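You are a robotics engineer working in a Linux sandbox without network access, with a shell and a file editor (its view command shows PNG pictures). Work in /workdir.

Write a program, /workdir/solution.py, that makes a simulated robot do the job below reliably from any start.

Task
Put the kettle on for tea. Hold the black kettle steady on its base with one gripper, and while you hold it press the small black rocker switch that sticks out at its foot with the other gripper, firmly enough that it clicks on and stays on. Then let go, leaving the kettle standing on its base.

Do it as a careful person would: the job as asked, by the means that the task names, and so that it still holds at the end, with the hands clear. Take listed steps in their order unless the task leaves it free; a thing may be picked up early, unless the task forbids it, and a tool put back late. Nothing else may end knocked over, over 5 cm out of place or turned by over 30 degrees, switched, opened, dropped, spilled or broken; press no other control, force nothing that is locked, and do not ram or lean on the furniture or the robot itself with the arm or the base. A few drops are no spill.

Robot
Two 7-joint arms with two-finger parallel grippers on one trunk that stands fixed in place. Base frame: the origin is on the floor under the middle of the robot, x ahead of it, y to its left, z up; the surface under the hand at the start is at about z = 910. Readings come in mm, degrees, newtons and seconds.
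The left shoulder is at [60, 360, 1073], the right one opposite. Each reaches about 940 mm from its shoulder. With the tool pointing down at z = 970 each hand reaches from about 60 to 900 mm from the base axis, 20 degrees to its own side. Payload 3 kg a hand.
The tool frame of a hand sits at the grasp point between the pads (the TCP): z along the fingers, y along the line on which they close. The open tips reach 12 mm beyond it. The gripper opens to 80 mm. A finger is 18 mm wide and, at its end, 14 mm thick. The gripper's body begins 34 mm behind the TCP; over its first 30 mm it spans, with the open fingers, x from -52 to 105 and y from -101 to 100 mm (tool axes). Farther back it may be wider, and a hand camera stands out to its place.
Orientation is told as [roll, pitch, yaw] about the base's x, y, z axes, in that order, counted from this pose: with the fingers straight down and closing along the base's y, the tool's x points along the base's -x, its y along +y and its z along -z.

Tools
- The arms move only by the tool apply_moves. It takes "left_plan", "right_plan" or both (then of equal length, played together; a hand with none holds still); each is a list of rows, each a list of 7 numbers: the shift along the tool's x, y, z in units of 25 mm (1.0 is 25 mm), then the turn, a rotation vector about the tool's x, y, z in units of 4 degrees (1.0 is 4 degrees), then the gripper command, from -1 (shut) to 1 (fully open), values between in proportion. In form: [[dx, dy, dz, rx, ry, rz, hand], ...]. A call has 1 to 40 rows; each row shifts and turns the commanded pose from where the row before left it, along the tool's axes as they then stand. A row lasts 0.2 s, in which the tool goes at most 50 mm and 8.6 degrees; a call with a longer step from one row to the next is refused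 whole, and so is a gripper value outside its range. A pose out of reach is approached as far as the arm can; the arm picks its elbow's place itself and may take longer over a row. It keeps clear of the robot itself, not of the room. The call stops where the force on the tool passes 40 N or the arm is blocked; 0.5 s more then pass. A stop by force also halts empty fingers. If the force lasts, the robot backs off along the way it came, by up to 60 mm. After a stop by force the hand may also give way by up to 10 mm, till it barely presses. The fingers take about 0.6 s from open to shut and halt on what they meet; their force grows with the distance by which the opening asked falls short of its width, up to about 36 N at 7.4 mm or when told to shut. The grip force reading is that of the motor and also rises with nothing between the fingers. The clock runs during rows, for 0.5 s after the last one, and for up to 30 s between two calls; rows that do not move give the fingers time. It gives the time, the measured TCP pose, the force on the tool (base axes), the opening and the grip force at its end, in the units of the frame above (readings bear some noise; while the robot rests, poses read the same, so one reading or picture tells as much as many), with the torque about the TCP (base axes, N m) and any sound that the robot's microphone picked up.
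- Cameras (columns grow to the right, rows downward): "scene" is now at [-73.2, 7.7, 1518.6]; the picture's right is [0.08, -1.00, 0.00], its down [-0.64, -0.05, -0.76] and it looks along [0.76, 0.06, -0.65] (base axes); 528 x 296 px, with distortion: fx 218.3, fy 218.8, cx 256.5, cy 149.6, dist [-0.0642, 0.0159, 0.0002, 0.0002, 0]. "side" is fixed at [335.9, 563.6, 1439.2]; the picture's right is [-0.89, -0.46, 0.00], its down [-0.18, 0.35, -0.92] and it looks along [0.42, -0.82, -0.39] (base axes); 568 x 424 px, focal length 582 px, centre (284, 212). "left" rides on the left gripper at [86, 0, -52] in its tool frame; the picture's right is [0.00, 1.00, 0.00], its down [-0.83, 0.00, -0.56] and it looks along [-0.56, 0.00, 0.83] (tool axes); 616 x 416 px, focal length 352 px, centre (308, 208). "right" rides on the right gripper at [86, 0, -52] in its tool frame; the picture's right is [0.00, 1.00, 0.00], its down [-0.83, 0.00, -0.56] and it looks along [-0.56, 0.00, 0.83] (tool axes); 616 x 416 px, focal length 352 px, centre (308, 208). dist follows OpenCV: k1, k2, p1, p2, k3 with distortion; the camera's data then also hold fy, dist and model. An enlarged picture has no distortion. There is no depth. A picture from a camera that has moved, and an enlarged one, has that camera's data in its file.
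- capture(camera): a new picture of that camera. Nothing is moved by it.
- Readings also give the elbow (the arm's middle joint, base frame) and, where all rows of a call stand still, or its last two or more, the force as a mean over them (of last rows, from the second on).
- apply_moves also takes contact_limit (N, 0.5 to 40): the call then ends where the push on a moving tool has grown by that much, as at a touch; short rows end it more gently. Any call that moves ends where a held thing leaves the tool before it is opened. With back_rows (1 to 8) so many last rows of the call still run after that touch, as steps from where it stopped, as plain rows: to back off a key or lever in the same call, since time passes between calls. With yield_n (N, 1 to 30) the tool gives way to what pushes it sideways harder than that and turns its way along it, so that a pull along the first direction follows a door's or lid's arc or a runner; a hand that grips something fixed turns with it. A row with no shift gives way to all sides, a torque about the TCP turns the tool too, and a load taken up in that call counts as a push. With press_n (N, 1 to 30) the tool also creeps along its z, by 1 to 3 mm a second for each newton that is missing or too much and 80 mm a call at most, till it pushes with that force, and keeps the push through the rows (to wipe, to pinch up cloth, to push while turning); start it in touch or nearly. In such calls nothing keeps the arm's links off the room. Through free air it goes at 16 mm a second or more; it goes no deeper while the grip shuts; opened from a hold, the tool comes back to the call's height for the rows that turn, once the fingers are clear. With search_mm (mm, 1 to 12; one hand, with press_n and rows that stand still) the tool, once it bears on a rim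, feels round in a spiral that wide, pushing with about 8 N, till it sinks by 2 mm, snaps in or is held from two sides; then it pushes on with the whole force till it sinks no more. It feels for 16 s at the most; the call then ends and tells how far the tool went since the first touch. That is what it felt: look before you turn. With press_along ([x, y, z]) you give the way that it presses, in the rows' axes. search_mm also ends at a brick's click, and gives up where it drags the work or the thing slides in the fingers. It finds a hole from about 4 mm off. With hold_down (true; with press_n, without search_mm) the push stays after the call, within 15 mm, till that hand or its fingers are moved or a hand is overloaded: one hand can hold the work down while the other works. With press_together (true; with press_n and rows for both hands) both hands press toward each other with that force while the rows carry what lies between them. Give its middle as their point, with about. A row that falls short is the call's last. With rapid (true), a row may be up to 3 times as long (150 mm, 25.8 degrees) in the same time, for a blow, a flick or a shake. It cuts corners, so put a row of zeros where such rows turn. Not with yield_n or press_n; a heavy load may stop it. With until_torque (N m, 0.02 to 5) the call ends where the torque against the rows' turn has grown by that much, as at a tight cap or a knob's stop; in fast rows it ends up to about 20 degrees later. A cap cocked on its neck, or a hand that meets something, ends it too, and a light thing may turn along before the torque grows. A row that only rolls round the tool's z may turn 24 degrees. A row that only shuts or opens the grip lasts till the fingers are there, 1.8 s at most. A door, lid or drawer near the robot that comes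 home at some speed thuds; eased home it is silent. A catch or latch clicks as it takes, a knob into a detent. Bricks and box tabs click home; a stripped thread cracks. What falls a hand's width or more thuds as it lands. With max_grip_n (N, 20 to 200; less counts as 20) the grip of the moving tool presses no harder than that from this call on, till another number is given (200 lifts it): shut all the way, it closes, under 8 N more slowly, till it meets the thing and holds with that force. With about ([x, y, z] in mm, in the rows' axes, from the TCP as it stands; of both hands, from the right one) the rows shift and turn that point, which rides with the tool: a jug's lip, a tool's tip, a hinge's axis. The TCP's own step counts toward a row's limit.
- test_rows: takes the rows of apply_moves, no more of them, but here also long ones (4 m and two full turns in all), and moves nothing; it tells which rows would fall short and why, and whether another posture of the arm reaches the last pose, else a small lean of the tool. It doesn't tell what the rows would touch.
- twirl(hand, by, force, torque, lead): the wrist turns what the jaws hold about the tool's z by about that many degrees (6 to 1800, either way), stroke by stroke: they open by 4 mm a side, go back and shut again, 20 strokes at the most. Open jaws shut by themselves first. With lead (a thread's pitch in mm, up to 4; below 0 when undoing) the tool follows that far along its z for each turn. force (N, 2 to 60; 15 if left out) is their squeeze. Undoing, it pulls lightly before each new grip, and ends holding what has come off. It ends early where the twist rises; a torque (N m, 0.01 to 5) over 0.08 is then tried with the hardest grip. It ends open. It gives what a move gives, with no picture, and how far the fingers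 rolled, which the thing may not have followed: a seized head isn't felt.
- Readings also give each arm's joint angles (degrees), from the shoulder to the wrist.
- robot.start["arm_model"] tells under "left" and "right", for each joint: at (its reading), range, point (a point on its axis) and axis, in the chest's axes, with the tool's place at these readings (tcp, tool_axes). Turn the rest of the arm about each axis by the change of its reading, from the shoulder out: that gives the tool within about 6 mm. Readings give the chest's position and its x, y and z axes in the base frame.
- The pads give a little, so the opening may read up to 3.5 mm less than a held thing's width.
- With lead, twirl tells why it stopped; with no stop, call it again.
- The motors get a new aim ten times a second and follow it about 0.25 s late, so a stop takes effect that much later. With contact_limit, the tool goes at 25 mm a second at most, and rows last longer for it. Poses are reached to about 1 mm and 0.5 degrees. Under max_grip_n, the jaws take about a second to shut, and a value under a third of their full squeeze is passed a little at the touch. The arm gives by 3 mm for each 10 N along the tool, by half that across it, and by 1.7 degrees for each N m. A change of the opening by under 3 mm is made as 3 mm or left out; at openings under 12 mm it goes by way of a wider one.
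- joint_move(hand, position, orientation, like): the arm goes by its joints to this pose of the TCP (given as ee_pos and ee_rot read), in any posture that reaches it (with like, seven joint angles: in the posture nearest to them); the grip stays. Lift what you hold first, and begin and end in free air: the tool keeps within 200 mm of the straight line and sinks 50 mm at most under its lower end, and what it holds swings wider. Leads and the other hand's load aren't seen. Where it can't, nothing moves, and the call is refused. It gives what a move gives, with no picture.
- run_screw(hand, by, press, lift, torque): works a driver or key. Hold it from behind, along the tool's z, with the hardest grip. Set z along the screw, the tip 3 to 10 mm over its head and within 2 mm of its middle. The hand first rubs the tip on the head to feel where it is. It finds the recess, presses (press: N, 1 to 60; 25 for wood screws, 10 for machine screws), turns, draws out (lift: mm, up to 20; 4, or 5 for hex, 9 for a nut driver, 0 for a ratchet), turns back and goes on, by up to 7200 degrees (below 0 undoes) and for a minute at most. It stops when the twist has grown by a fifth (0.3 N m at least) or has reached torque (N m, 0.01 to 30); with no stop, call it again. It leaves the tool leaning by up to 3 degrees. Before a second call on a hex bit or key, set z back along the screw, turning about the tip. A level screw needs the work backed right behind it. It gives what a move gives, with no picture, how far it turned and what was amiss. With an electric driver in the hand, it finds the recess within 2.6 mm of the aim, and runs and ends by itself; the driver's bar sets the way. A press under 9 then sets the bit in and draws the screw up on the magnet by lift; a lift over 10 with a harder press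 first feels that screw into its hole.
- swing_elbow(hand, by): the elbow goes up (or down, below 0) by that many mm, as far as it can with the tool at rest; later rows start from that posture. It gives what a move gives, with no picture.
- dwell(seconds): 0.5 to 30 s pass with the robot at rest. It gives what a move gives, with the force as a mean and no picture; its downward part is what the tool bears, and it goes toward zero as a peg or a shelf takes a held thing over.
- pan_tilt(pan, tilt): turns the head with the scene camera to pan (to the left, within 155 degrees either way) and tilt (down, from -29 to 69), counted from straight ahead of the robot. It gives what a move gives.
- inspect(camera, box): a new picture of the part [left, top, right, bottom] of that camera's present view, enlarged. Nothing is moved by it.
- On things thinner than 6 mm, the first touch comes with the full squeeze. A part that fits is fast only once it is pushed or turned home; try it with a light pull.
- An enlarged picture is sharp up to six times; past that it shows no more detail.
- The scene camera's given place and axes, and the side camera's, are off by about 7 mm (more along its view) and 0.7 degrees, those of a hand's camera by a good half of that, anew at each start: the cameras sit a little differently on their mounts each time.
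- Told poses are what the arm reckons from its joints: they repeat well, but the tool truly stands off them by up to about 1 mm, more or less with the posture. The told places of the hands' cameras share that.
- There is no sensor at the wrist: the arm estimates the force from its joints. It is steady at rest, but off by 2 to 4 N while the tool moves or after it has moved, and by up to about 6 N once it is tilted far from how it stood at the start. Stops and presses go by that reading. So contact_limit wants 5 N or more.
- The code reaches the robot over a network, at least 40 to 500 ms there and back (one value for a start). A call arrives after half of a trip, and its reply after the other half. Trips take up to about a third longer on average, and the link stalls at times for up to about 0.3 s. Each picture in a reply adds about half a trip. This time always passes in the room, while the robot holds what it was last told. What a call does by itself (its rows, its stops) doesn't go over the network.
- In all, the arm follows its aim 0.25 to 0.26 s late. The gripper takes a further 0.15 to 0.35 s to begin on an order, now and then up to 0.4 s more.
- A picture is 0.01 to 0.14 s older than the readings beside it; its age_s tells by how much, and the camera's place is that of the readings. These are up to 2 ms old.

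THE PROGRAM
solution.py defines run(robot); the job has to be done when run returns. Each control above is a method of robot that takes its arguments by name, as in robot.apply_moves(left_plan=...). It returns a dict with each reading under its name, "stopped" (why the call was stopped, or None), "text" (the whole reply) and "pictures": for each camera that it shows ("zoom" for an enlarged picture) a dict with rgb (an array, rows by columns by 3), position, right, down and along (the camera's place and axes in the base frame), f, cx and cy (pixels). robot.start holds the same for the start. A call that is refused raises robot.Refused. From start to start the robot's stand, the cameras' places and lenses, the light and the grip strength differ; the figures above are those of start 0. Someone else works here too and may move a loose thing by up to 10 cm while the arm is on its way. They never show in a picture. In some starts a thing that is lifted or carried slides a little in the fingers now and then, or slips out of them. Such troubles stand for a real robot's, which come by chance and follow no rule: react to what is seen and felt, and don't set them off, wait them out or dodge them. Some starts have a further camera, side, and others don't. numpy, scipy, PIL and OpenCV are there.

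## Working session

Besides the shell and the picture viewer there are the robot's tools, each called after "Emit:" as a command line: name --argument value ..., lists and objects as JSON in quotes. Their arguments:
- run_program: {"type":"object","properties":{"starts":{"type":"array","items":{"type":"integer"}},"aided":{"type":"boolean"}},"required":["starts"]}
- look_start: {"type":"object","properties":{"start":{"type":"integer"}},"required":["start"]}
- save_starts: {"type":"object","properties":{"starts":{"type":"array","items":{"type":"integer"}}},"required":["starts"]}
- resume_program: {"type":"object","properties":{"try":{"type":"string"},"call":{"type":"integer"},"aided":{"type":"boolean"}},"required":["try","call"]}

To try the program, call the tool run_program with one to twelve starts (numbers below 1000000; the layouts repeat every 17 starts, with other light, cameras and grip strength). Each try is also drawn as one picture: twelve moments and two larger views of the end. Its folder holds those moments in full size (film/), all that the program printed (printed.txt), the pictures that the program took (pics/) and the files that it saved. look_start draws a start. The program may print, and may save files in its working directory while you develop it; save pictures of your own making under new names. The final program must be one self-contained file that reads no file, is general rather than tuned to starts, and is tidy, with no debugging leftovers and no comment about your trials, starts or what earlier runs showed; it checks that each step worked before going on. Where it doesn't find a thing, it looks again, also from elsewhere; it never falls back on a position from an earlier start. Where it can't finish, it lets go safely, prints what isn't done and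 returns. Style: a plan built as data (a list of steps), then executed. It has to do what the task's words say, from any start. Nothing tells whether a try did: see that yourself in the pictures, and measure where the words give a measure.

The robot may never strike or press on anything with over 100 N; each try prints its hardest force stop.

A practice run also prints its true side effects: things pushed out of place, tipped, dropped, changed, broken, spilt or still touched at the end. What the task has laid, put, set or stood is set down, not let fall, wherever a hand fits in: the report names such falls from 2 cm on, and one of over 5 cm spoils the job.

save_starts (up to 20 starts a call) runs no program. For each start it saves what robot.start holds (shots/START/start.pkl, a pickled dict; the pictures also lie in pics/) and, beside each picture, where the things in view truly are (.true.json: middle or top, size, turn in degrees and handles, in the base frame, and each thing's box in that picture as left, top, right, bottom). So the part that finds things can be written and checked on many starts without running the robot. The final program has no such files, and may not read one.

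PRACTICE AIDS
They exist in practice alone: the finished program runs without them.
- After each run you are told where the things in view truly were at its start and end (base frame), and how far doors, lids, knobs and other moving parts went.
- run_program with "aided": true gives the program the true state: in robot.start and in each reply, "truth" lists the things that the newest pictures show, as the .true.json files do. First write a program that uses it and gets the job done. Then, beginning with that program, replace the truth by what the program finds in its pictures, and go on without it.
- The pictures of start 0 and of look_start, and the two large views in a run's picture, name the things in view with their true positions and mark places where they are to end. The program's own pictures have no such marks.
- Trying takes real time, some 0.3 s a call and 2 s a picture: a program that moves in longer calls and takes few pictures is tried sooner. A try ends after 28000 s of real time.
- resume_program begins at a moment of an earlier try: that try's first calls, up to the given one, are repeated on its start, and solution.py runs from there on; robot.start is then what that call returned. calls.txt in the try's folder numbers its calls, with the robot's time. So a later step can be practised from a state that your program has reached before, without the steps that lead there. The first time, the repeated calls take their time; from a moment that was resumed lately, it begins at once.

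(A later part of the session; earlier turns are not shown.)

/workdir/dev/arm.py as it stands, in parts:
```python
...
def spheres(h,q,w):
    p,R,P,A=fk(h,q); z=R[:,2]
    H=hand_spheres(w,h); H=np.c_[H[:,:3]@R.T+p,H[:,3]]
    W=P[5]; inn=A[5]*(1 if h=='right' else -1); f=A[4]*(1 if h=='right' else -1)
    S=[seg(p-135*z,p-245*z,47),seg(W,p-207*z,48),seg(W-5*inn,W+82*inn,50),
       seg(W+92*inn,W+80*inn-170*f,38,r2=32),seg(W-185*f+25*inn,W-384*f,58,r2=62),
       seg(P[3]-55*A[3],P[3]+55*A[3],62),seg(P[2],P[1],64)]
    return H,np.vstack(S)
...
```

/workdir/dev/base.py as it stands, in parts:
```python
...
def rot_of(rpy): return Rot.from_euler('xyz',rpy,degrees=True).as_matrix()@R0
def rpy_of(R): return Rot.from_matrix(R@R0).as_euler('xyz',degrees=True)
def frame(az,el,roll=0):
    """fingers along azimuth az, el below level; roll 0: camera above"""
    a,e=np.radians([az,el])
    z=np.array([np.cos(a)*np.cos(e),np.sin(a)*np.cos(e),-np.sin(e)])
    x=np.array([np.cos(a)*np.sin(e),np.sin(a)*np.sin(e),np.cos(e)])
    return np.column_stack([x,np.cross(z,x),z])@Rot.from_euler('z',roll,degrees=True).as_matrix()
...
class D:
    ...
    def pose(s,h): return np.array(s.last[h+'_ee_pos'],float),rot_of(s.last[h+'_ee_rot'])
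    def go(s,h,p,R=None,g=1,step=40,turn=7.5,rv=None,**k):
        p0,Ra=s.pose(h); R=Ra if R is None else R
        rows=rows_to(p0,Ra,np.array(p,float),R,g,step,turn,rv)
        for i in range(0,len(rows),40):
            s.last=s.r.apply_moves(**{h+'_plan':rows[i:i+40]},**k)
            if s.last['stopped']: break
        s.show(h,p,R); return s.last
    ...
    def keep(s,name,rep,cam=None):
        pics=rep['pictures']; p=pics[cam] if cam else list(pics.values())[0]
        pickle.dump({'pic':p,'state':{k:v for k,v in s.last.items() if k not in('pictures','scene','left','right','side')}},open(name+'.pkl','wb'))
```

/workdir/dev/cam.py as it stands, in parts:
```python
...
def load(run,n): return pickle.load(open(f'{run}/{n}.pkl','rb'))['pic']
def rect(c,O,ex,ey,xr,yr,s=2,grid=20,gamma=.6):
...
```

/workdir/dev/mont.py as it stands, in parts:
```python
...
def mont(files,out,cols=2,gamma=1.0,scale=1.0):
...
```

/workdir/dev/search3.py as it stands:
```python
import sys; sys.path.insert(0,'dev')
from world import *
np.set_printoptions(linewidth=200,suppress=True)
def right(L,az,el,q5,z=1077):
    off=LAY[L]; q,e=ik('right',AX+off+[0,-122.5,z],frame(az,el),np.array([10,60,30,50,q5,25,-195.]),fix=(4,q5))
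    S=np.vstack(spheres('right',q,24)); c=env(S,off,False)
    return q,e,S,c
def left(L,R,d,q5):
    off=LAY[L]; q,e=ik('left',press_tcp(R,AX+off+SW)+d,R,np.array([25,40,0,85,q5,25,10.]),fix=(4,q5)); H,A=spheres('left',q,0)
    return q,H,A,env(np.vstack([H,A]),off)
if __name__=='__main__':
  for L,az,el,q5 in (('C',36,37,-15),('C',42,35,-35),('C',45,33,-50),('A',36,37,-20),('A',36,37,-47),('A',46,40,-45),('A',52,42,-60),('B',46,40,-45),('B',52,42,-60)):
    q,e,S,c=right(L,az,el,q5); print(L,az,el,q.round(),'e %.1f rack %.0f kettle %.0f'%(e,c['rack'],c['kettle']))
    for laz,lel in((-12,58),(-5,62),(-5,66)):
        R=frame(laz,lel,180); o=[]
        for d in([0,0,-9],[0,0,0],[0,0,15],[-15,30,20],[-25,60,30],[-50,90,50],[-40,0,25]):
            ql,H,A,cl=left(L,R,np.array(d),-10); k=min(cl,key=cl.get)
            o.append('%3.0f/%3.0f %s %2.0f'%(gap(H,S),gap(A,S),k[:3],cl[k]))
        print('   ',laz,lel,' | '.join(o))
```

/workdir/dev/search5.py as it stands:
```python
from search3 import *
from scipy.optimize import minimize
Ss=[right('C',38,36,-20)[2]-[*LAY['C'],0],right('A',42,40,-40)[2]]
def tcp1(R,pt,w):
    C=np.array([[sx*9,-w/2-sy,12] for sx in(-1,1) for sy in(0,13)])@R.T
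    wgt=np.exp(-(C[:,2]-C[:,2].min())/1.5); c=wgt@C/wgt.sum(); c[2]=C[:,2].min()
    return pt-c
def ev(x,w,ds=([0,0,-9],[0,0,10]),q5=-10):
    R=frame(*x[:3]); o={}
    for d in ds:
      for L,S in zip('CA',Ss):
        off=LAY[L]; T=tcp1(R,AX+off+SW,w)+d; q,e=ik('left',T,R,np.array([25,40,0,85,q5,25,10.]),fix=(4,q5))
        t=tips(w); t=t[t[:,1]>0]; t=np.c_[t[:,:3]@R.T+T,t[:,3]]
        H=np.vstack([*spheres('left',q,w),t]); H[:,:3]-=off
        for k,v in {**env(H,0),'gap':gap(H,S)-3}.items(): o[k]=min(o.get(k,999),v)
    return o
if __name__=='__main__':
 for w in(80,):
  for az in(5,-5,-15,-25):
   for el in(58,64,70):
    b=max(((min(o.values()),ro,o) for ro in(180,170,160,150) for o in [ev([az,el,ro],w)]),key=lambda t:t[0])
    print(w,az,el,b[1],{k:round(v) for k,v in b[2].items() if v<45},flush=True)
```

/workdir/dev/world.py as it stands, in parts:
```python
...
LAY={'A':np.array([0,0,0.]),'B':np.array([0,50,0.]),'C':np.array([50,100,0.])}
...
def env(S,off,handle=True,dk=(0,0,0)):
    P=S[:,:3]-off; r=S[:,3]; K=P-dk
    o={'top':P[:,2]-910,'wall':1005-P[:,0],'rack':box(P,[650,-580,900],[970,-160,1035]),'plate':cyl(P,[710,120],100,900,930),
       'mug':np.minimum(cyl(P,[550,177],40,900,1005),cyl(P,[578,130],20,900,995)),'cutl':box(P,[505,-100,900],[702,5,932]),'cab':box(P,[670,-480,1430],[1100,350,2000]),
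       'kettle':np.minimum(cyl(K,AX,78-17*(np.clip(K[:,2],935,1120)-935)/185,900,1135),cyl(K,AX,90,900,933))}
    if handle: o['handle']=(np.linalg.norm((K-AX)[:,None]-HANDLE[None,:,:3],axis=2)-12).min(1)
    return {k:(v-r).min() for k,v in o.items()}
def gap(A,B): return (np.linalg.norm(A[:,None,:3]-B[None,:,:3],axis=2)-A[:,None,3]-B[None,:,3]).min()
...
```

View /workdir/view/a.png

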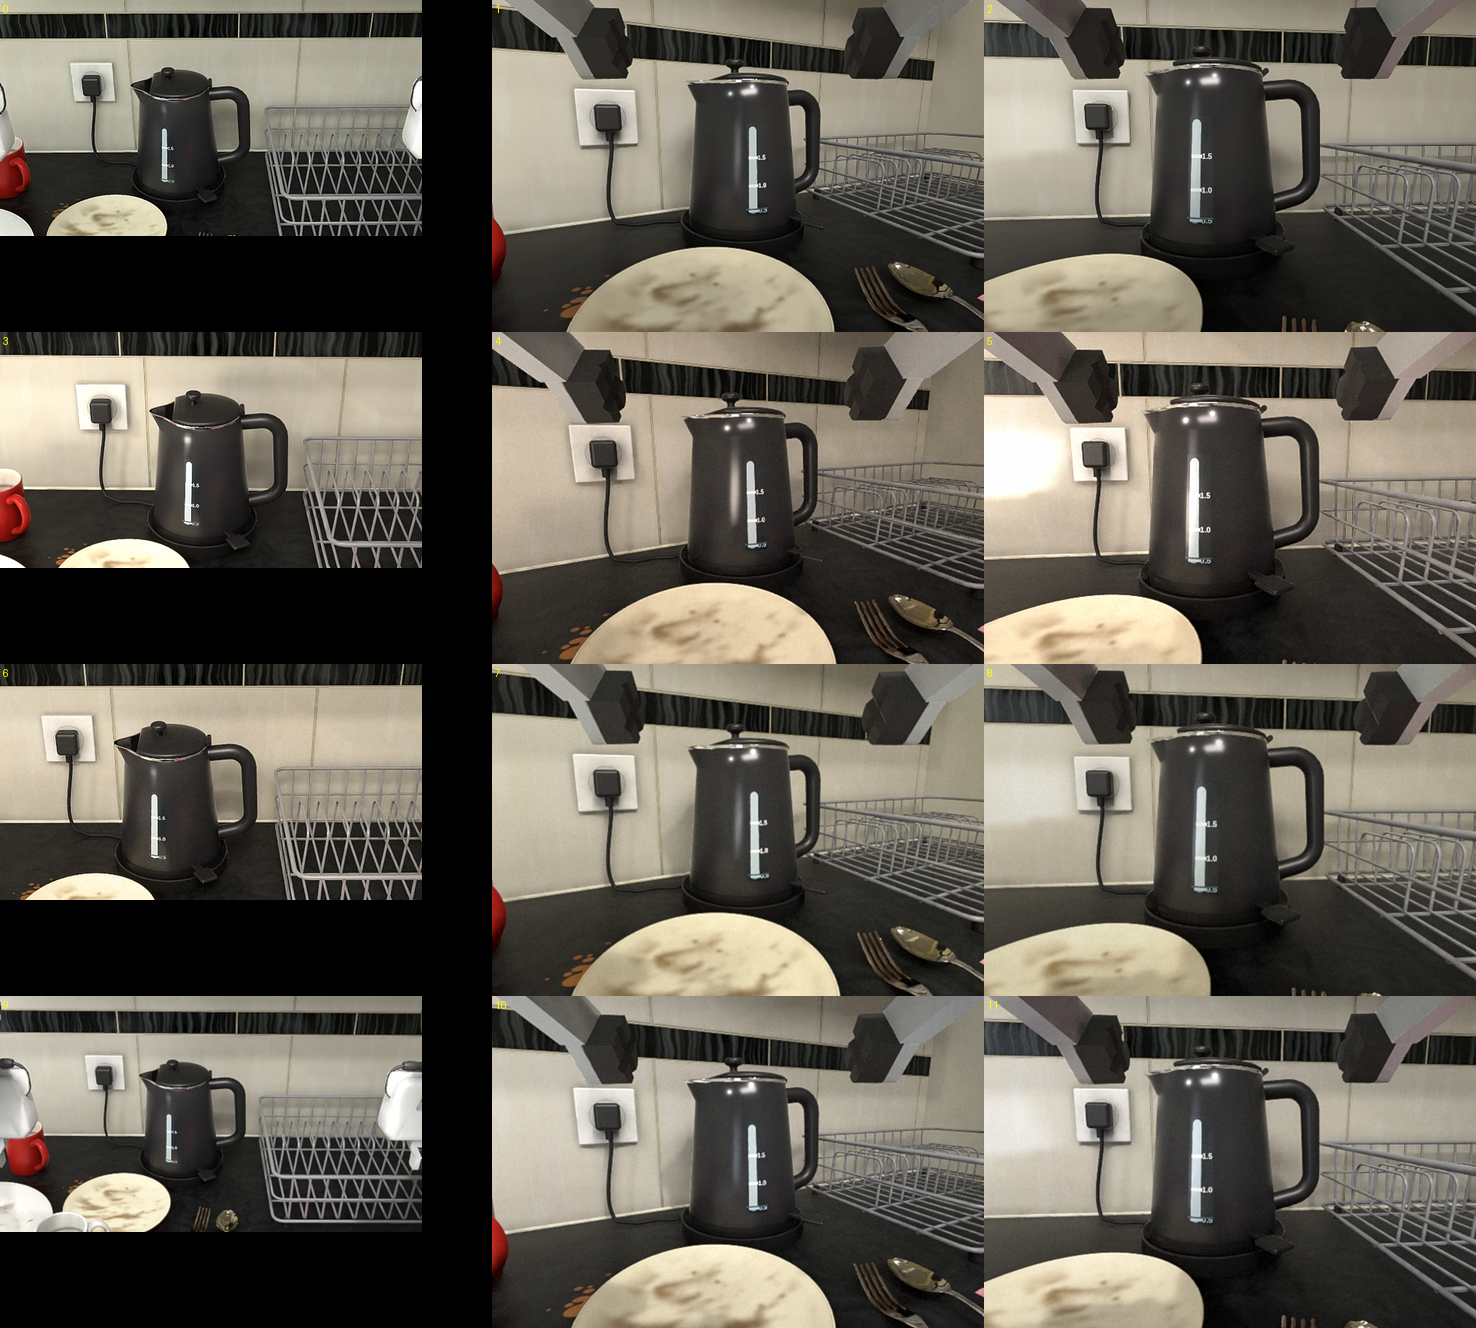

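```bash
cd /workdir; cat dev/base.py > solution.py; cat >> solution.py <<'EOF'
def kettle(rep):
    t=rep['truth']; t=t['things'] if isinstance(t,dict) else t
    k=[o for o in t if o['name']=='kettle'][0]; a=np.radians(k['yaw'])
    print('kettle',k['centre'],k['yaw'],k['tilt'],[o['now'] for o in t if o['name']=='kettle switch'])
    return np.array([k['centre'][0]-31.5*np.cos(a),k['centre'][1]-31.5*np.sin(a),0]),k['yaw']
def pol(a,r,z=0): return np.array([r*np.cos(np.radians(a)),r*np.sin(np.radians(a)),z])
KNOWN=None
class D2(D):
    def show(s,h,p=None,R=None):
        l=s.last; s.log.append({k:v for k,v in l.items() if k not in('pictures','truth')}); pickle.dump(s.log,open('log.pkl','wb'))
        q,Q=s.pose(h); new={k:v for k,v in l.items() if k not in s.r.start and 'allow' not in k}
        print(h[0],l['t'],l[h+'_ee_pos'],'' if p is None else '%.1f'%np.linalg.norm(q-p),'F',l[h+'_wrist_force'],l['stopped'] or '',new or '')
    def snap(s,name,cam,box=None):
        r=s.r.capture(camera=cam) if box is None else s.r.inspect(camera=cam,box=box)
        s.last=dict(s.last,truth=r['truth']); s.keep(name,r); return r
def run(robot):
    d=D2(robot); d.log=[]
    K,yaw=kettle(robot.start)
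    d.go('left',[450,300,1200]); d.go('right',[450,-300,1200])
    Rr=frame(38,36); G=K+pol(yaw,122.5,1077)
    d.last=robot.joint_move(hand='right',position=list(G-230*Rr[:,2]),orientation=list(rpy_of(Rr)),like=[-30,30,55,105,-25,10,-190]); d.show('right'); print(d.last['right_joint angles'])
    d.go('left',K+[-250,0,1090],frame(-5,42,180)); d.snap('l1','left')
    d.go('left',K+[-260,80,1100],frame(-15,44,180)); d.snap('l0','left')
    d.go('right',G-Rr[:,2]*70,Rr,g=.4)
    d.go('right',G,Rr,g=.4,step=10,contact_limit=8)
    d.last=robot.apply_moves(right_plan=[[0,0,0,0,0,0,-1]]*2,max_grip_n=30); d.show('right'); print(d.last['right_joint angles'])
    K,yaw=kettle(d.snap('l2','left'))
    Rl=frame(-33,56.5,152); S=K+pol(yaw-60,118,952); T=S-Rl@[8,-9,12]
    print(Rl.round(2))
    for o in([-60,90,60],[-20,35,22]): d.go('left',T+o,Rl,g=-1)
    d.snap('l3','left')
    d.go('left',T+[0,0,9],Rl,g=-1,step=10,contact_limit=8); d.snap('l4','left'); d.snap('r1','right'); d.snap('s0','side')
    for dz in(2,0,-2,-4,-6,-8,-10,-12,-14):
        d.go('left',T+[0,0,dz],Rl,g=-1,step=2,contact_limit=12); kettle(d.snap('p%d'%-dz,'left'))
        if d.last['stopped'] or d.last['left_wrist_force'][2]>12: break
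    d.go('left',T+[0,0,9],Rl,g=-1,step=10); kettle(d.snap('l6','left')); d.snap('r2','right')
    d.go('left',T+[-20,35,22],Rl,g=-1); d.snap('l7','left')
    d.go('left',T+[-60,90,60],Rl,g=-1)
    d.go('left',K+[-260,80,1100],frame(-15,44,180))
    d.last=robot.apply_moves(right_plan=[[0,0,0,0,0,0,.4]]*2)
    d.go('right',G-Rr[:,2]*170,Rr,g=.4,step=15)
    kettle(d.snap('l8','left'))
EOF
```

```text
(no output)
```

Emit:
run_program --starts '[1]' --aided true

```text
start 1: the program ran to its end; ended at 44 s after 44 calls; force stops 0; side effects: none; picture: runs/007_start1/film.png
truly, at the start (base frame, mm): kettle middle [925.0, 76.0, 1024.0], turned -90.0 degrees; kettle switch middle [828.0, 52.0, 948.0], turned to 0.0 degrees (shut 0.0, open 14.0); dirty mug middle [610.0, 260.0, 957.0], turned -60.0 degrees; folded tea towel middle [615.0, -350.0, 918.0], turned -90.0 degrees; dish cloth middle [617.0, -123.0, 911.0], its own corners [[548.0, -20.0, 913.0], [542.0, -217.0, 911.0], [680.0, -224.0, 911.0], [687.0, -27.0, 911.0]], 100% lying open; dirty dinner plate middle [685.0, 460.0, 922.0], turned -90.0 degrees; dish rack middle [860.0, -270.0, 973.0], turned -90.0 degrees; dirty spoon middle [655.0, 20.0, 919.0], turned -5.0 degrees; dirty side plate middle [760.0, 220.0, 920.0], turned -90.0 degrees; dirty fork middle [655.0, 80.0, 921.0], turned -15.0 degrees
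truly, at the end (base frame, mm): kettle middle [928.0, 75.0, 1024.0], turned -90.0 degrees; kettle switch middle [832.0, 52.0, 939.0], turned to 14.0 degrees (shut 0.0, open 14.0); dirty mug middle [610.0, 260.0, 957.0], turned -60.0 degrees; dirty side plate middle [760.0, 220.0, 920.0], turned -90.0 degrees; dirty fork middle [655.0, 80.0, 921.0], turned -15.0 degrees; kettle lid middle [928.0, 103.0, 1125.0], turned to -0.0 degrees (shut 0.0, open 82.0); dirty spoon middle [655.0, 20.0, 919.0], turned -5.0 degrees; dish rack middle [860.0, -270.0, 973.0], turned -90.0 degrees; kettle base middle [925.0, 108.0, 921.0], turned -90.0 degrees; dirty dinner plate middle [685.0, 460.0, 922.0], turned -90.0 degrees; dish cloth middle [617.0, -123.0, 911.0], its own corners [[548.0, -20.0, 913.0], [542.0, -217.0, 911.0], [680.0, -224.0, 911.0], [687.0, -27.0, 911.0]], 100% lying open; dirty mug middle [900.0, 420.0, 957.0], turned -130.0 degrees; kettle base plug middle [1038.0, 280.0, 1075.0], turned -90.0 degrees; kettle base cord middle [1011.0, 232.0, 943.0]; folded tea towel middle [615.0, -350.0, 918.0], turned -90.0 degrees
truly, parts that move: kettle switch turns from 0 (shut) to 14 (open) degrees: 0 at the start, 0 to 14 on the way, 14 at the end; kettle lid turns from 0 (shut) to 82 (open) degrees: -0 at the start, -0 to -0 on the way, -0 at the end
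kettle [925.0, 76.0, 1024.0] -90.0 0 [0.0]
l 1.0 [449.5, 299.9, 1200.0] 0.5 F [3.5, 0.1, 0.3]  
r 2.4 [449.7, -299.7, 1199.4] 0.7 F [1.7, 0.7, 0.3]  
r 7.8 [778.3, -129.0, 1211.8]  F [0.0, -0.7, -3.0]  
[-42.0, 31.2, 68.1, 100.0, -20.1, 16.5, -192.1]
l 10.2 [675.0, 107.7, 1089.7] 0.4 F [2.6, 1.9, 0.7]  
l 11.7 [665.1, 186.6, 1100.2] 0.9 F [1.7, -1.6, 1.7]  
r 13.3 [879.8, -50.1, 1118.4] 0.7 F [1.7, -0.8, -3.2]  
r 16.7 [925.3, -15.8, 1076.7] 0.9 F [0.9, 0.0, -1.1]  
r 19.4 [925.4, -15.5, 1076.3]  F [-0.2, -1.4, -1.0]  {'left_mean force': [2.16, 1.86, 1.62], 'right_mean force': [0.61, -0.53, -0.86]}
[6.6, 72.4, 44.3, 32.6, -28.3, 30.4, -198.4]
kettle [926.0, 75.0, 1024.0] -89.0 0 [0.0]
[[-0.87  0.15  0.46]
 [ 0.01  0.95 -0.3 ]
 [-0.49 -0.26 -0.83]]
l 20.9 [766.8, 148.2, 1023.9] 0.6 F [3.0, -1.0, 1.1]  
l 21.9 [807.7, 92.5, 986.7] 1.3 F [1.4, 1.9, 2.4]  
l 24.3 [827.3, 57.9, 971.1] 1.5 F [1.1, -0.2, 0.7]  
l 25.8 [827.2, 57.8, 967.4] 1.8 F [2.2, -0.5, 2.9]  
kettle [927.0, 75.0, 1024.0] -90.0 0 [0.6]
l 26.9 [826.4, 58.4, 961.4] 2.4 F [0.7, 0.2, 1.2]  {'heard': 'click'}
kettle [927.0, 75.0, 1024.0] -90.0 0 [14.0]
l 27.8 [827.5, 57.2, 961.7] 0.8 F [0.8, 0.3, 1.7]  
kettle [927.0, 75.0, 1024.0] -90.0 0 [14.0]
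l 28.9 [826.8, 58.4, 960.6] 1.2 F [1.9, 0.1, 1.1]  
kettle [927.0, 75.0, 1024.0] -90.0 0 [14.0]
l 30.0 [827.1, 58.2, 958.3] 0.8 F [0.9, 1.8, 4.2]  
kettle [927.0, 75.0, 1024.0] -90.0 0 [14.0]
l 31.1 [827.3, 57.7, 957.7] 2.1 F [0.9, 1.2, 7.1]  
kettle [927.0, 75.0, 1024.0] -90.0 0 [14.0]
l 32.3 [827.5, 57.5, 957.2] 3.7 F [2.8, -0.4, 10.7]  
kettle [927.0, 75.0, 1024.0] -90.0 0 [14.0]
l 33.6 [827.7, 57.7, 956.2] 4.7 F [2.0, -0.1, 16.7]  
kettle [927.0, 75.0, 1024.0] -90.0 0 [14.0]
l 34.7 [826.3, 57.9, 960.5] 12.1 F [2.8, -1.8, 1.5]  
kettle [927.0, 75.0, 1024.0] -90.0 0 [14.0]
l 36.1 [807.0, 93.5, 986.2] 0.9 F [0.1, 1.1, 0.8]  
l 37.5 [767.6, 147.4, 1023.1] 0.8 F [-0.1, 1.5, 0.8]  
l 39.0 [665.0, 187.3, 1099.9] 0.9 F [2.9, 1.0, 1.2]  
r 43.7 [817.2, -99.2, 1175.8] 1.3 F [1.6, 0.0, -1.2]  
kettle [928.0, 75.0, 1024.0] -90.0 0 [14.0]
```

```bash
cd /workdir; python3 - <<'EOF'
import sys; sys.path.insert(0,'dev')
from cam import *; from mont import mont
ims=[]
for n in('l3','l4','l2','l7','l6','l8','s0','r1'):
    im=load(f'runs/007_start1',n)['rgb']; ims.append(im if n[0]!='l' else im[::-1,::-1].copy())
mont(ims,'view/a.png',3,.7,.85)
from world import *
for st in pickle.load(open('runs/007_start1/log.pkl','rb'))[2:]:
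    Sl=np.vstack(spheres('left',st['left_joint angles'],st['left_grip_width']//5*5)); Sr=np.vstack(spheres('right',st['right_joint angles'],st['right_grip_width']//5*5))
    f=lambda c:{k:round(v) for k,v in c.items() if v<35}
    print(st['t'],'gap %.0f'%gap(Sl,Sr),f(env(Sl,LAY['C'])),f(env(Sr,LAY['C'],False)))
EOF
```

```text
7.8 gap 339 {} {}
10.2 gap 130 {} {}
11.7 gap 202 {} {}
13.3 gap 159 {} {}
16.7 gap 123 {} {'rack': 23, 'kettle': 28}
19.4 gap 122 {} {'rack': 23, 'kettle': 34}
20.9 gap 77 {} {'rack': 23, 'kettle': 33}
21.9 gap 35 {'kettle': 21} {'rack': 23, 'kettle': 34}
24.3 gap 25 {'rack': 34, 'cutl': 23, 'kettle': 5} {'rack': 24, 'kettle': 33}
25.8 gap 26 {'rack': 35, 'cutl': 20, 'kettle': 4} {'rack': 22, 'kettle': 33}
26.9 gap 34 {'rack': 34, 'plate': 30, 'cutl': 14, 'kettle': 5} {'rack': 24, 'kettle': 34}
27.8 gap 32 {'rack': 34, 'plate': 31, 'cutl': 15, 'kettle': 4} {'rack': 24, 'kettle': 34}
28.9 gap 32 {'rack': 35, 'plate': 28, 'cutl': 13, 'kettle': 3} {'rack': 22, 'kettle': 33}
30.0 gap 33 {'top': 33, 'plate': 26, 'cutl': 11, 'kettle': 2} {'rack': 22, 'kettle': 33}
31.1 gap 35 {'top': 31, 'rack': 34, 'plate': 26, 'cutl': 9, 'kettle': 4} {'rack': 23, 'kettle': 33}
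32.3 gap 35 {'top': 31, 'plate': 25, 'cutl': 9, 'kettle': 2} {'rack': 22, 'kettle': 33}
33.6 gap 35 {'top': 31, 'rack': 35, 'plate': 24, 'cutl': 9, 'kettle': 2} {'rack': 22, 'kettle': 33}
34.7 gap 33 {'rack': 34, 'plate': 29, 'cutl': 14, 'kettle': 4} {'rack': 24, 'kettle': 34}
36.1 gap 34 {'kettle': 21} {'rack': 22, 'kettle': 33}
37.5 gap 76 {} {'rack': 23, 'kettle': 33}
39.0 gap 123 {} {'rack': 22, 'kettle': 34}
43.7 gap 182 {} {}
```

View /workdir/view/a.png

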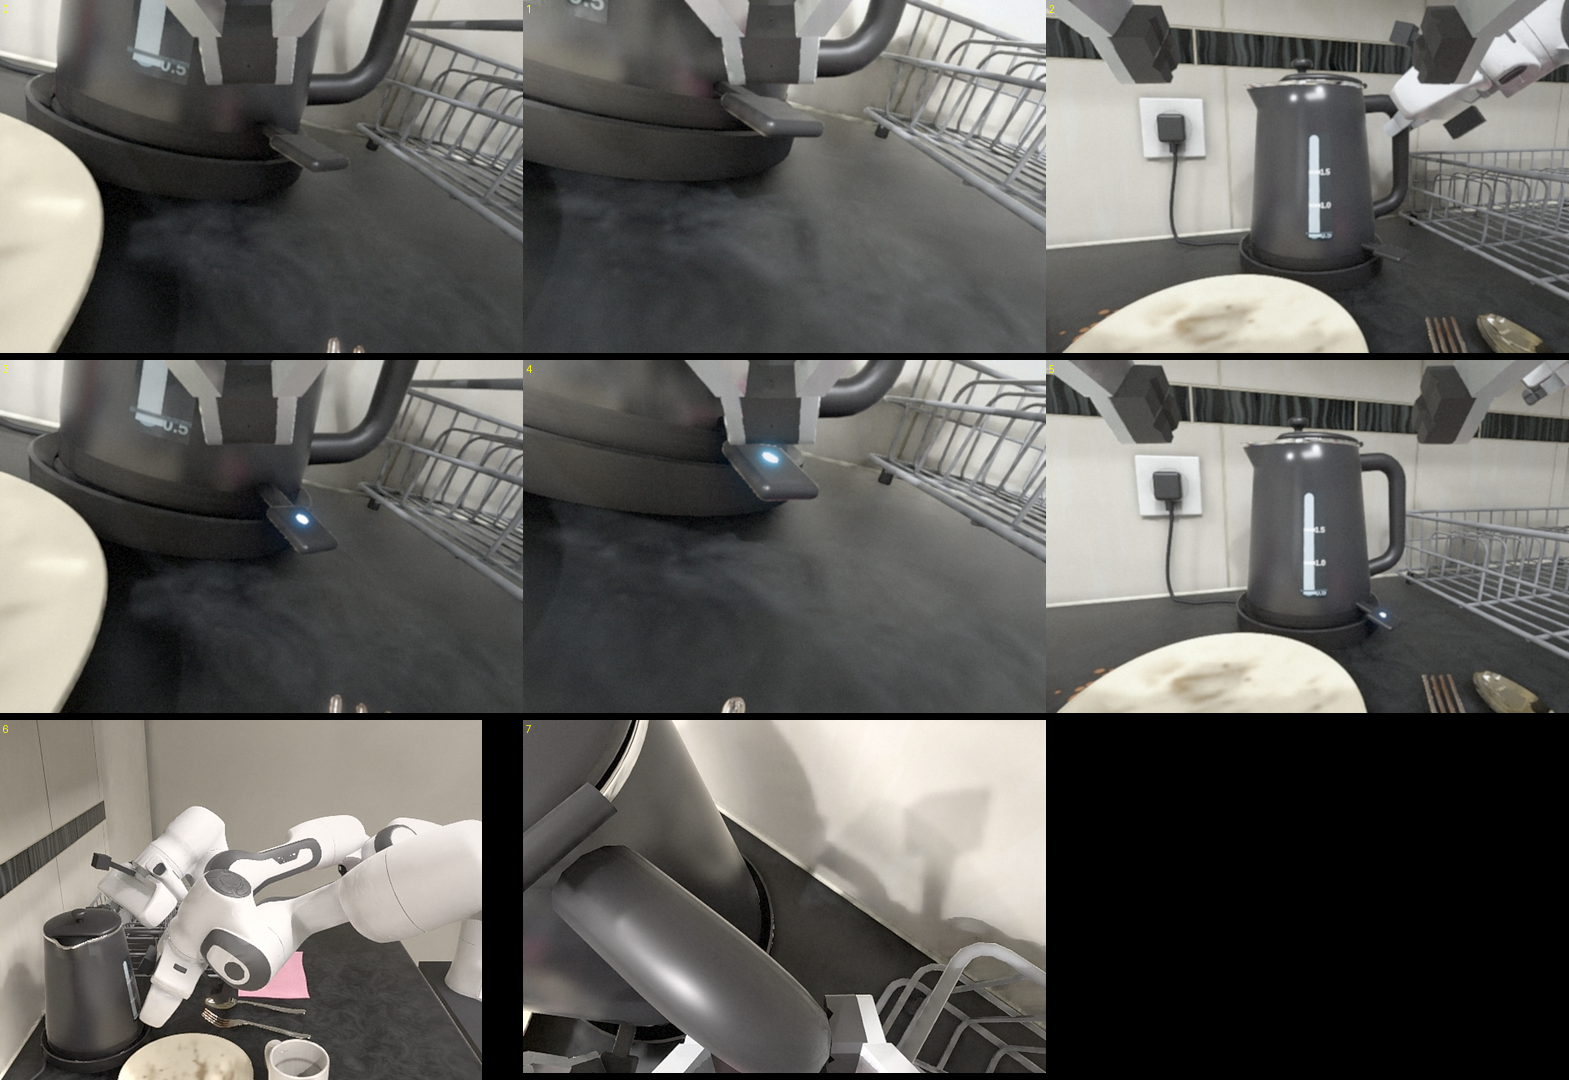

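```bash
cd /workdir; python3 - <<'EOF'
import sys; sys.path.insert(0,'dev')
from cam import *; from mont import mont
from base import *
ims=[]
for s in (0,2,3,4,5,8):
    d=pickle.load(open(f'runs/006_start{s}/l1.pkl','rb')); c=d['pic']; st=d['state']
    R=rot_of(st['left_ee_rot']); p=np.array(st['left_ee_pos'])
    print(s,(R.T@(c['position']-p)).round(1),(R.T@c['along']).round(3),c['f'],c['cx'],c['cy'],st['left_grip_width'])
    ims.append(rect(c,p+9*R[:,0],R[:,1],R[:,2],(-70,70),(-20,20),s=6,grid=10,gamma=.7))
mont(ims,'view/a.png',2)
EOF
cd dev; cat > search7.py <<'EOF'
from search5 import *
import search5
search5.SW=np.array([np.cos(np.radians(210)),np.sin(np.radians(210)),0])*119+[0,0,952]
for yy in (4,8):
  search5.tcp1=lambda R,pt,w: pt-R@[9,yy,12]
  for az,el,ro in((-33,56.5,152),(-28,57,155),(-24,57,158),(-20,58,162),(-28,58,150),(-15,59,170)):
    print(yy,az,el,ro,{k:round(v) for k,v in ev([az,el,ro],0).items() if v<45},flush=True)
EOF
python3 search7.py
```

```text
0 [ 87.2   0.7 -51.3] [-0.563  0.001  0.827] 351.6 308.0 208.0 80.0
2 [ 85.8   0.  -52. ] [-0.561 -0.004  0.828] 351.6 308.0 208.0 80.0
3 [ 87.5   0.9 -52.2] [-0.562 -0.004  0.827] 351.6 308.0 208.0 80.1
4 [ 86.4   0.1 -52.2] [-0.562 -0.001  0.827] 351.6 308.0 208.0 79.9
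5 [ 86.4  -0.2 -52.2] [-0.562  0.     0.827] 351.6 308.0 208.0 80.0
8 [ 86.5  -0.1 -52.2] [-0.562 -0.002  0.827] 351.6 308.0 208.0 80.0
4 -33 56.5 152 {'top': 33, 'rack': 25, 'plate': 27, 'cutl': 11, 'kettle': 10, 'gap': 20}
4 -28 57 155 {'top': 33, 'rack': 21, 'plate': 29, 'cutl': 11, 'kettle': 12, 'gap': 19}
4 -24 57 158 {'top': 32, 'rack': 19, 'plate': 32, 'cutl': 10, 'kettle': 14, 'gap': 19}
4 -20 58 162 {'top': 32, 'rack': 16, 'plate': 36, 'cutl': 10, 'kettle': 15, 'gap': 16}
4 -28 58 150 {'top': 34, 'rack': 21, 'plate': 27, 'cutl': 14, 'kettle': 9, 'gap': 14}
4 -15 59 170 {'top': 32, 'rack': 11, 'plate': 43, 'cutl': 10, 'kettle': 18, 'gap': 13}
8 -33 56.5 152 {'top': 34, 'rack': 21, 'plate': 28, 'cutl': 12, 'kettle': 13, 'gap': 19}
8 -28 57 155 {'top': 34, 'rack': 17, 'plate': 30, 'cutl': 12, 'kettle': 14, 'gap': 17}
8 -24 57 158 {'top': 33, 'rack': 15, 'plate': 33, 'cutl': 11, 'kettle': 16, 'gap': 16}
8 -20 58 162 {'top': 33, 'rack': 12, 'plate': 36, 'cutl': 11, 'kettle': 18, 'gap': 14}
8 -28 58 150 {'top': 35, 'rack': 17, 'plate': 28, 'cutl': 16, 'kettle': 11, 'gap': 12}
8 -15 59 170 {'top': 33, 'rack': 7, 'plate': 43, 'cutl': 11, 'kettle': 21, 'gap': 12}
```

View /workdir/view/a.png

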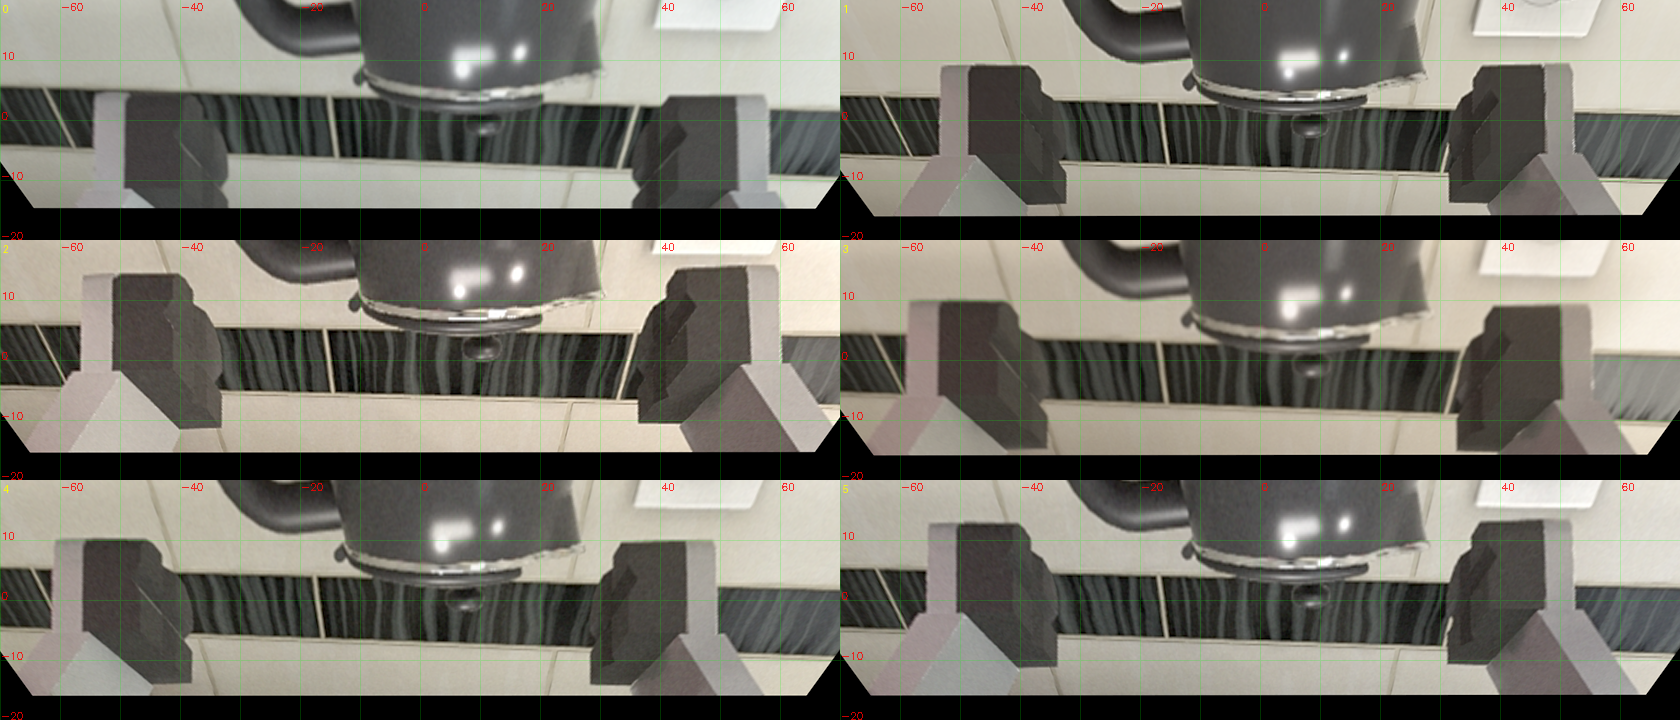

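```bash
cd /workdir; cat > dev/percept.py <<'EOF'
import cv2
import numpy as np
from scipy.optimize import least_squares
from scipy.spatial.transform import Rotation

UP = np.array([0.0, 0.0, 1.0])
COUNTER_Z = 910.0

# The kettle's shape. Radii count from its axis, heights from the counter, and
# angles from the handle's side (anticlockwise from above).
BODY = np.array([[78.0, 25.0], [61.0, 210.0]])          # radius, height
HANDLE = np.array([[82, 196], [96, 196], [110, 192], [120, 180], [123, 160], [124, 140],
                   [125, 120], [126, 100], [125, 80], [117, 63], [104, 56], [92, 52.]])
HANDLE_RADIUS = 11.0
GAUGE = np.array([-102.0, 4.5, 60.0, 160.0])            # angle, half width, foot, top
PAD = np.array([9.0, 9.3, 10.5])                        # a finger pad's corner: x, thickness, z


def unit(v):
    return v / np.linalg.norm(v, axis=-1, keepdims=True)


def polar(angle, radius=1.0, height=0.0):
    a = np.radians(angle)
    return np.stack(np.broadcast_arrays(radius * np.cos(a), radius * np.sin(a), height), -1)


def body_radius(height):
    return BODY[0, 0] + (height - BODY[0, 1]) * np.divide(*(BODY[1] - BODY[0]))


class View:
    """A picture with its camera."""

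    def __init__(self, picture):
        self.rgb = np.asarray(picture["rgb"], np.float32)
        self.light = cv2.GaussianBlur(self.rgb.mean(2), (0, 0), 0.8)
        self.position = np.array(picture["position"], float)
        self.axes = np.column_stack([picture[k] for k in ("right", "down", "along")])
        self.f = picture["f"]
        self.centre = np.array([picture["cx"], picture["cy"]]) - 0.5

    def project(self, points):
        p = (points - self.position) @ self.axes
        return self.centre + self.f * p[..., :2] / np.maximum(p[..., 2:], 1.0)

    def sample(self, pixels):
        """Brightness at these pixels; NaN outside the picture."""
        flat = pixels.reshape(-1, 2)
        return map_coordinates(self.light, [flat[:, 1], flat[:, 0]], order=1, cval=np.nan).reshape(pixels.shape[:-1])


def tube_outline(centres, tangents, radii, eye, taper=0.0):
    """Both outlines of a round tube as seen from eye: points and outward normals."""
    to_eye = eye - centres
    along = np.sum(to_eye * tangents, -1, keepdims=True)
    across = to_eye - along * tangents
    facing = np.clip((radii + taper * along) / np.linalg.norm(across, axis=-1, keepdims=True), -1, 1)
    side = np.sqrt(1 - facing ** 2) * np.cross(tangents, unit(across))
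    normals = [facing * unit(across) + sign * side for sign in (1, -1)]
    return np.concatenate([centres + radii * n for n in normals], -2), np.concatenate(normals, -2)


def body_edges(foot, eye):
    heights = np.linspace(75, 175, 12)[:, None]
    return tube_outline(foot[..., None, :] + heights * UP, UP, body_radius(heights), eye,
                        np.divide(*(BODY[1] - BODY[0])))


def handle_edges(foot, yaw, eye):
    line = polar(np.asarray(yaw)[..., None], HANDLE[:, 0], HANDLE[:, 1])
    return tube_outline(foot[..., None, :] + line, unit(np.gradient(line, axis=-2)), HANDLE_RADIUS, eye)


def gauge_edges(foot, yaw):
    angle, half_width, low, top = GAUGE
    angle = np.asarray(yaw)[..., None] + angle
    heights = np.linspace(low, top - 10, 8)
    line = foot[..., None, :] + polar(angle, body_radius(heights), heights)
    side = polar(angle + 90, np.ones(len(heights)))
    return (np.concatenate([line - half_width * side, line + half_width * side], -2),
            np.concatenate([side, -side], -2))


def kettle_edges(foot, yaw, eye):
    """Points on the kettle's edges, each with a normal that leads from dark to light."""
    parts = body_edges(foot, eye), handle_edges(foot, yaw, eye), gauge_edges(foot, yaw)
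    return tuple(np.concatenate(p, -2) for p in zip(*parts))


def contrast(view, points, normals, reach):
    """For each edge point, how clearly the picture turns from dark to light there (-1 to 1)."""
    dark, light = (view.sample(view.project(points + s * reach * normals)) + 10 for s in (-1, 1))
    return np.nan_to_num(np.clip(np.log(light / dark) / 0.7, -1, 1))


def find_edges(view, points, normals, reach):
    """The nearest strong dark-to-light step within reach pixels of each point, along its normal."""
    pixels = view.project(points)
    ways = unit(view.project(points + 0.5 * normals) - pixels)
    steps = np.arange(-reach - 1.5, reach + 2, 0.5)
    profile = view.sample(pixels[:, None] + steps[:, None] * ways[:, None])
    rise = np.nan_to_num(profile[:, 4:] - profile[:, :-4])
    steps = steps[2:-2]
    best = np.argmax((rise * np.exp(-0.5 * (steps / reach) ** 2))[:, 1:-1], 1) + 1
    rows = np.arange(len(points))
    before, peak, after = (rise[rows, best + k] for k in (-1, 0, 1))
    shift = steps[best] + 0.5 * np.clip(0.5 * (after - before) / np.maximum(2 * peak - before - after, 1e-6), -1, 1)
    seen = peak > 3 + 0.12 * np.nan_to_num(profile[rows, best + 2])
    return pixels + shift[:, None] * ways, ways, seen


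def fit_edges(view, edges_of, start, spread, reaches):
    """Adjusts the values that edges_of takes till its edges lie on the picture's.

    Returns the values and, for each edge point, whether it then lies on an edge."""
    values = np.array(start, float)
    for reach in reaches:
        pixels, ways, seen = find_edges(view, *edges_of(values), reach)

        def misses(v):
            return np.sum((view.project(edges_of(v)[0]) - pixels) * ways, 1)

        def residuals(v):
            scale = max(0.5, reach / 5)
            return np.r_[np.arcsinh(misses(v)[seen] / scale), (v - start) / spread]

        values = least_squares(residuals, values, x_scale=spread, max_nfev=20).x
    return values, seen & (np.abs(misses(values)) < 1.5)


def pad_edges(width):
    """Edges of the dark finger pads in the tool frame, with normals from dark to light."""
    x, thickness, z = PAD
    y = width / 2 + thickness
    points = [[x, s * y, z - d] for s in (-1, 1) for d in np.linspace(2, 12, 6)]
    normals = [[0, s, 0] for s in (-1, 1) for _ in range(6)]
    points += [[x, s * (y - d), z] for s in (-1, 1) for d in np.linspace(1.5, 6.5, 6)]
    normals += [[0, 0, 1]] * 12
    return np.array(points), np.array(normals, float)


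def mount_error(view, tcp, tool, width):
    """How far the hand camera sits off its told place (tool axes), judged by the finger pads."""
    points, normals = pad_edges(width)
    points, normals = tcp + points @ tool.T, normals @ tool.T
    grid = np.arange(-9, 9.1, 0.75)
    shifts = np.stack(np.meshgrid(grid, grid, grid), -1).reshape(-1, 3)
    scores = contrast(view, points - (shifts @ tool.T)[:, None], normals, 1.0).mean(1)
    best = shifts[np.argmax(scores - 0.001 * np.sum(shifts ** 2, 1))]
    error, on_edge = fit_edges(view, lambda v: (points - tool @ v, normals), best, np.full(3, 5.0), (4, 3))
    return error, on_edge.mean()


def search_kettle(view, xs, ys, reach):
    """The best few (x, y, yaw) for the kettle on a grid over the counter."""
    feet = np.stack([*np.meshgrid(xs, ys), np.full((len(ys), len(xs)), COUNTER_Z)], -1).reshape(-1, 3)
    scores = contrast(view, *body_edges(feet, view.position), reach).mean(1)
    feet = feet[np.argsort(-scores)[:300]]
    yaws = np.arange(-180, 180, 6.0)
    feet, yaws = np.repeat(feet, len(yaws), 0), np.tile(yaws, len(feet))
    scores = contrast(view, *kettle_edges(feet, yaws, view.position), reach).mean(1)
    return [np.r_[feet[i, :2], yaws[i]] for i in np.argsort(-scores)[:1]], scores.max()


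def fit_kettle(view, guess, tilt_spread, reaches):
    """The kettle's (x, y, yaw) from a near guess, and the share of its edges that the picture bears out."""
    def edges_of(v):
        points, normals = kettle_edges(np.array([v[0], v[1], COUNTER_Z + v[3]]), v[2], view.position)
        tilt = Rotation.from_rotvec(view.axes @ [v[4], 0, v[5]], degrees=True).as_matrix()
        return view.position + (points - view.position) @ tilt, normals

    values, on_edge = fit_edges(view, edges_of, np.r_[guess, 0, 0, 0], np.array([40, 40, 20, 2, tilt_spread, tilt_spread]), reaches)
    return values, on_edge, edges_of(values)
from scipy.ndimage import map_coordinates
EOF
cat > dev/test1.py <<'EOF'
import sys,glob,time,pickle; sys.path.insert(0,'dev')
from percept import *; from mont import mont
from base import rot_of
def axis(s): return np.array({0:[875,8.3],3:[875,8.3],6:[875,8.3],1:[925,108.3],4:[925,108.3],7:[925,108.3]}.get(s%17,[875,58.3]))
def tool_of(c):
    A=np.column_stack([c[k] for k in('right','down','along')]); s,k=.5624,.8269
    R=A@np.array([[0,-k,-s],[1,0,0],[0,-s,k]]).T
    return c['position']-R@[86.3,0,-52.1],R
def over(v,P,ok=None,sc=2):
    im=cv2.resize((255*(v.rgb/255)**.7).astype('uint8'),None,fx=sc,fy=sc,interpolation=cv2.INTER_CUBIC)
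    for i,p in enumerate((v.project(P)+.5)*sc-.5): cv2.circle(im,(round(p[0]),round(p[1])),2,(0,255,0) if ok is None or ok[i] else (255,0,0),-1)
    return im
if __name__=='__main__':
  ims=[]
  for s in(0,2,3,4,5,8):
    for n in('l0','l1','l2'):
        c=pickle.load(open(f'runs/006_start{s}/{n}.pkl','rb'))['pic']; v=View(c); p,R=tool_of(c); t=time.time()
        e,q=mount_error(v,p,R,80); v.position+=R@e
        g,sc=search_kettle(v,axis(s)[0]+np.arange(-120,121,4),axis(s)[1]+np.arange(-120,121,3),3)
        x,ok,(P,N)=fit_kettle(v,g[0],.3,(8,5,3))
        print(s,n,e.round(1),'%.2f'%q,'| %.2f'%sc,(x-[*axis(s),-90,0,0,0]).round(1),'%.2f'%ok.mean(),'%.1fs'%(time.time()-t))
        if s==2 and n!='l2': ims.append(over(v,np.vstack([P,p+pad_edges(80)[0]@R.T]),np.r_[ok,[1]*24])[::-1,::-1][:,200:1050].copy())
  mont(ims,'view/a.png',2)
EOF
python3 dev/test1.py
```

```text
0 l0 [-1.1 -1.   8.9] 0.75 | 0.89 [ 6.7  0.9 -1.3 -1.4 -0.1  0.2] 0.69 7.5s
0 l1 [-2.  -1.1  8.4] 0.75 | 0.84 [ 1.6  4.3 -1.7 -0.8 -0.1 -0. ] 0.77 1.3s
0 l2 [-1.9 -1.1  8.7] 1.00 | 0.91 [ 1.7  4.1 -1.2 -1.3 -0.1  0.2] 0.67 1.3s
2 l0 [ 1.1  0.2 -0. ] 1.00 | 0.84 [ 6.9 -4.2 -2.2 -0.6  0.1  0.1] 0.77 5.2s
2 l1 [ 1.2  0.2 -0.1] 1.00 | 0.86 [ 1.9 -0.6 -2.5 -0.   0.  -0. ] 0.78 2.1s
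2 l2 [ 1.1  0.2 -0.1] 1.00 | 0.87 [ 1.8 -0.7 -2.  -0.7 -0.   0.1] 0.70 1.2s
3 l0 [-4.1 -1.2  0.4] 0.75 | 0.87 [ 6.4 -2.  -1.7 -0.2  0.1  0.4] 0.78 3.9s
3 l1 [-4.7 -1.2 -0.1] 0.75 | 0.76 [ 1.9  1.1 -2.2  0.1  0.1  0.3] 0.73 1.4s
3 l2 [-4.6 -1.2 -0. ] 0.79 | 0.78 [ 1.8  1.  -1.7  0.1  0.1  0.5] 0.72 4.6s
4 l0 [-3.6  1.6  4.3] 0.75 | 0.84 [ 7.3 -1.9 -1.8 -0.6  0.1  0.1] 0.73 1.2s
4 l1 [-3.6  1.6  4.3] 0.75 | 0.84 [ 2.   1.5 -2.2 -0.4 -0.1 -0.2] 0.77 2.6s
4 l2 [-3.8  1.6  4.2] 0.79 | 0.86 [ 2.1  1.4 -1.8 -0.7  0.   0. ] 0.69 1.5s
5 l0 [-1.4  5.6  1.5] 1.00 | 0.85 [ 7.4 -1.1 -1.6 -1.3 -0.1  0.1] 0.78 3.8s
5 l1 [-1.3  5.6  1.6] 1.00 | 0.90 [ 1.7  2.3 -1.8 -0.9 -0.1 -0.1] 0.72 1.3s
5 l2 [-1.2  5.6  1.7] 0.96 | 0.95 [ 1.8  2.2 -1.5 -1.5 -0.2  0.1] 0.70 2.6s
8 l0 [ 0.6  1.4 -3. ] 1.00 | 0.82 [ 5.9 -4.5 -2.2 -0.8  0.   0.3] 0.75 1.6s
8 l1 [ 0.5  1.3 -3. ] 1.00 | 0.87 [ 2.  -0.5 -2.5 -0.7 -0.   0.1] 0.78 2.9s
8 l2 [ 0.8  1.3 -3.1] 0.96 | 0.85 [ 1.6 -0.4 -2.1 -1.1 -0.1  0.2] 0.73 1.4s
```

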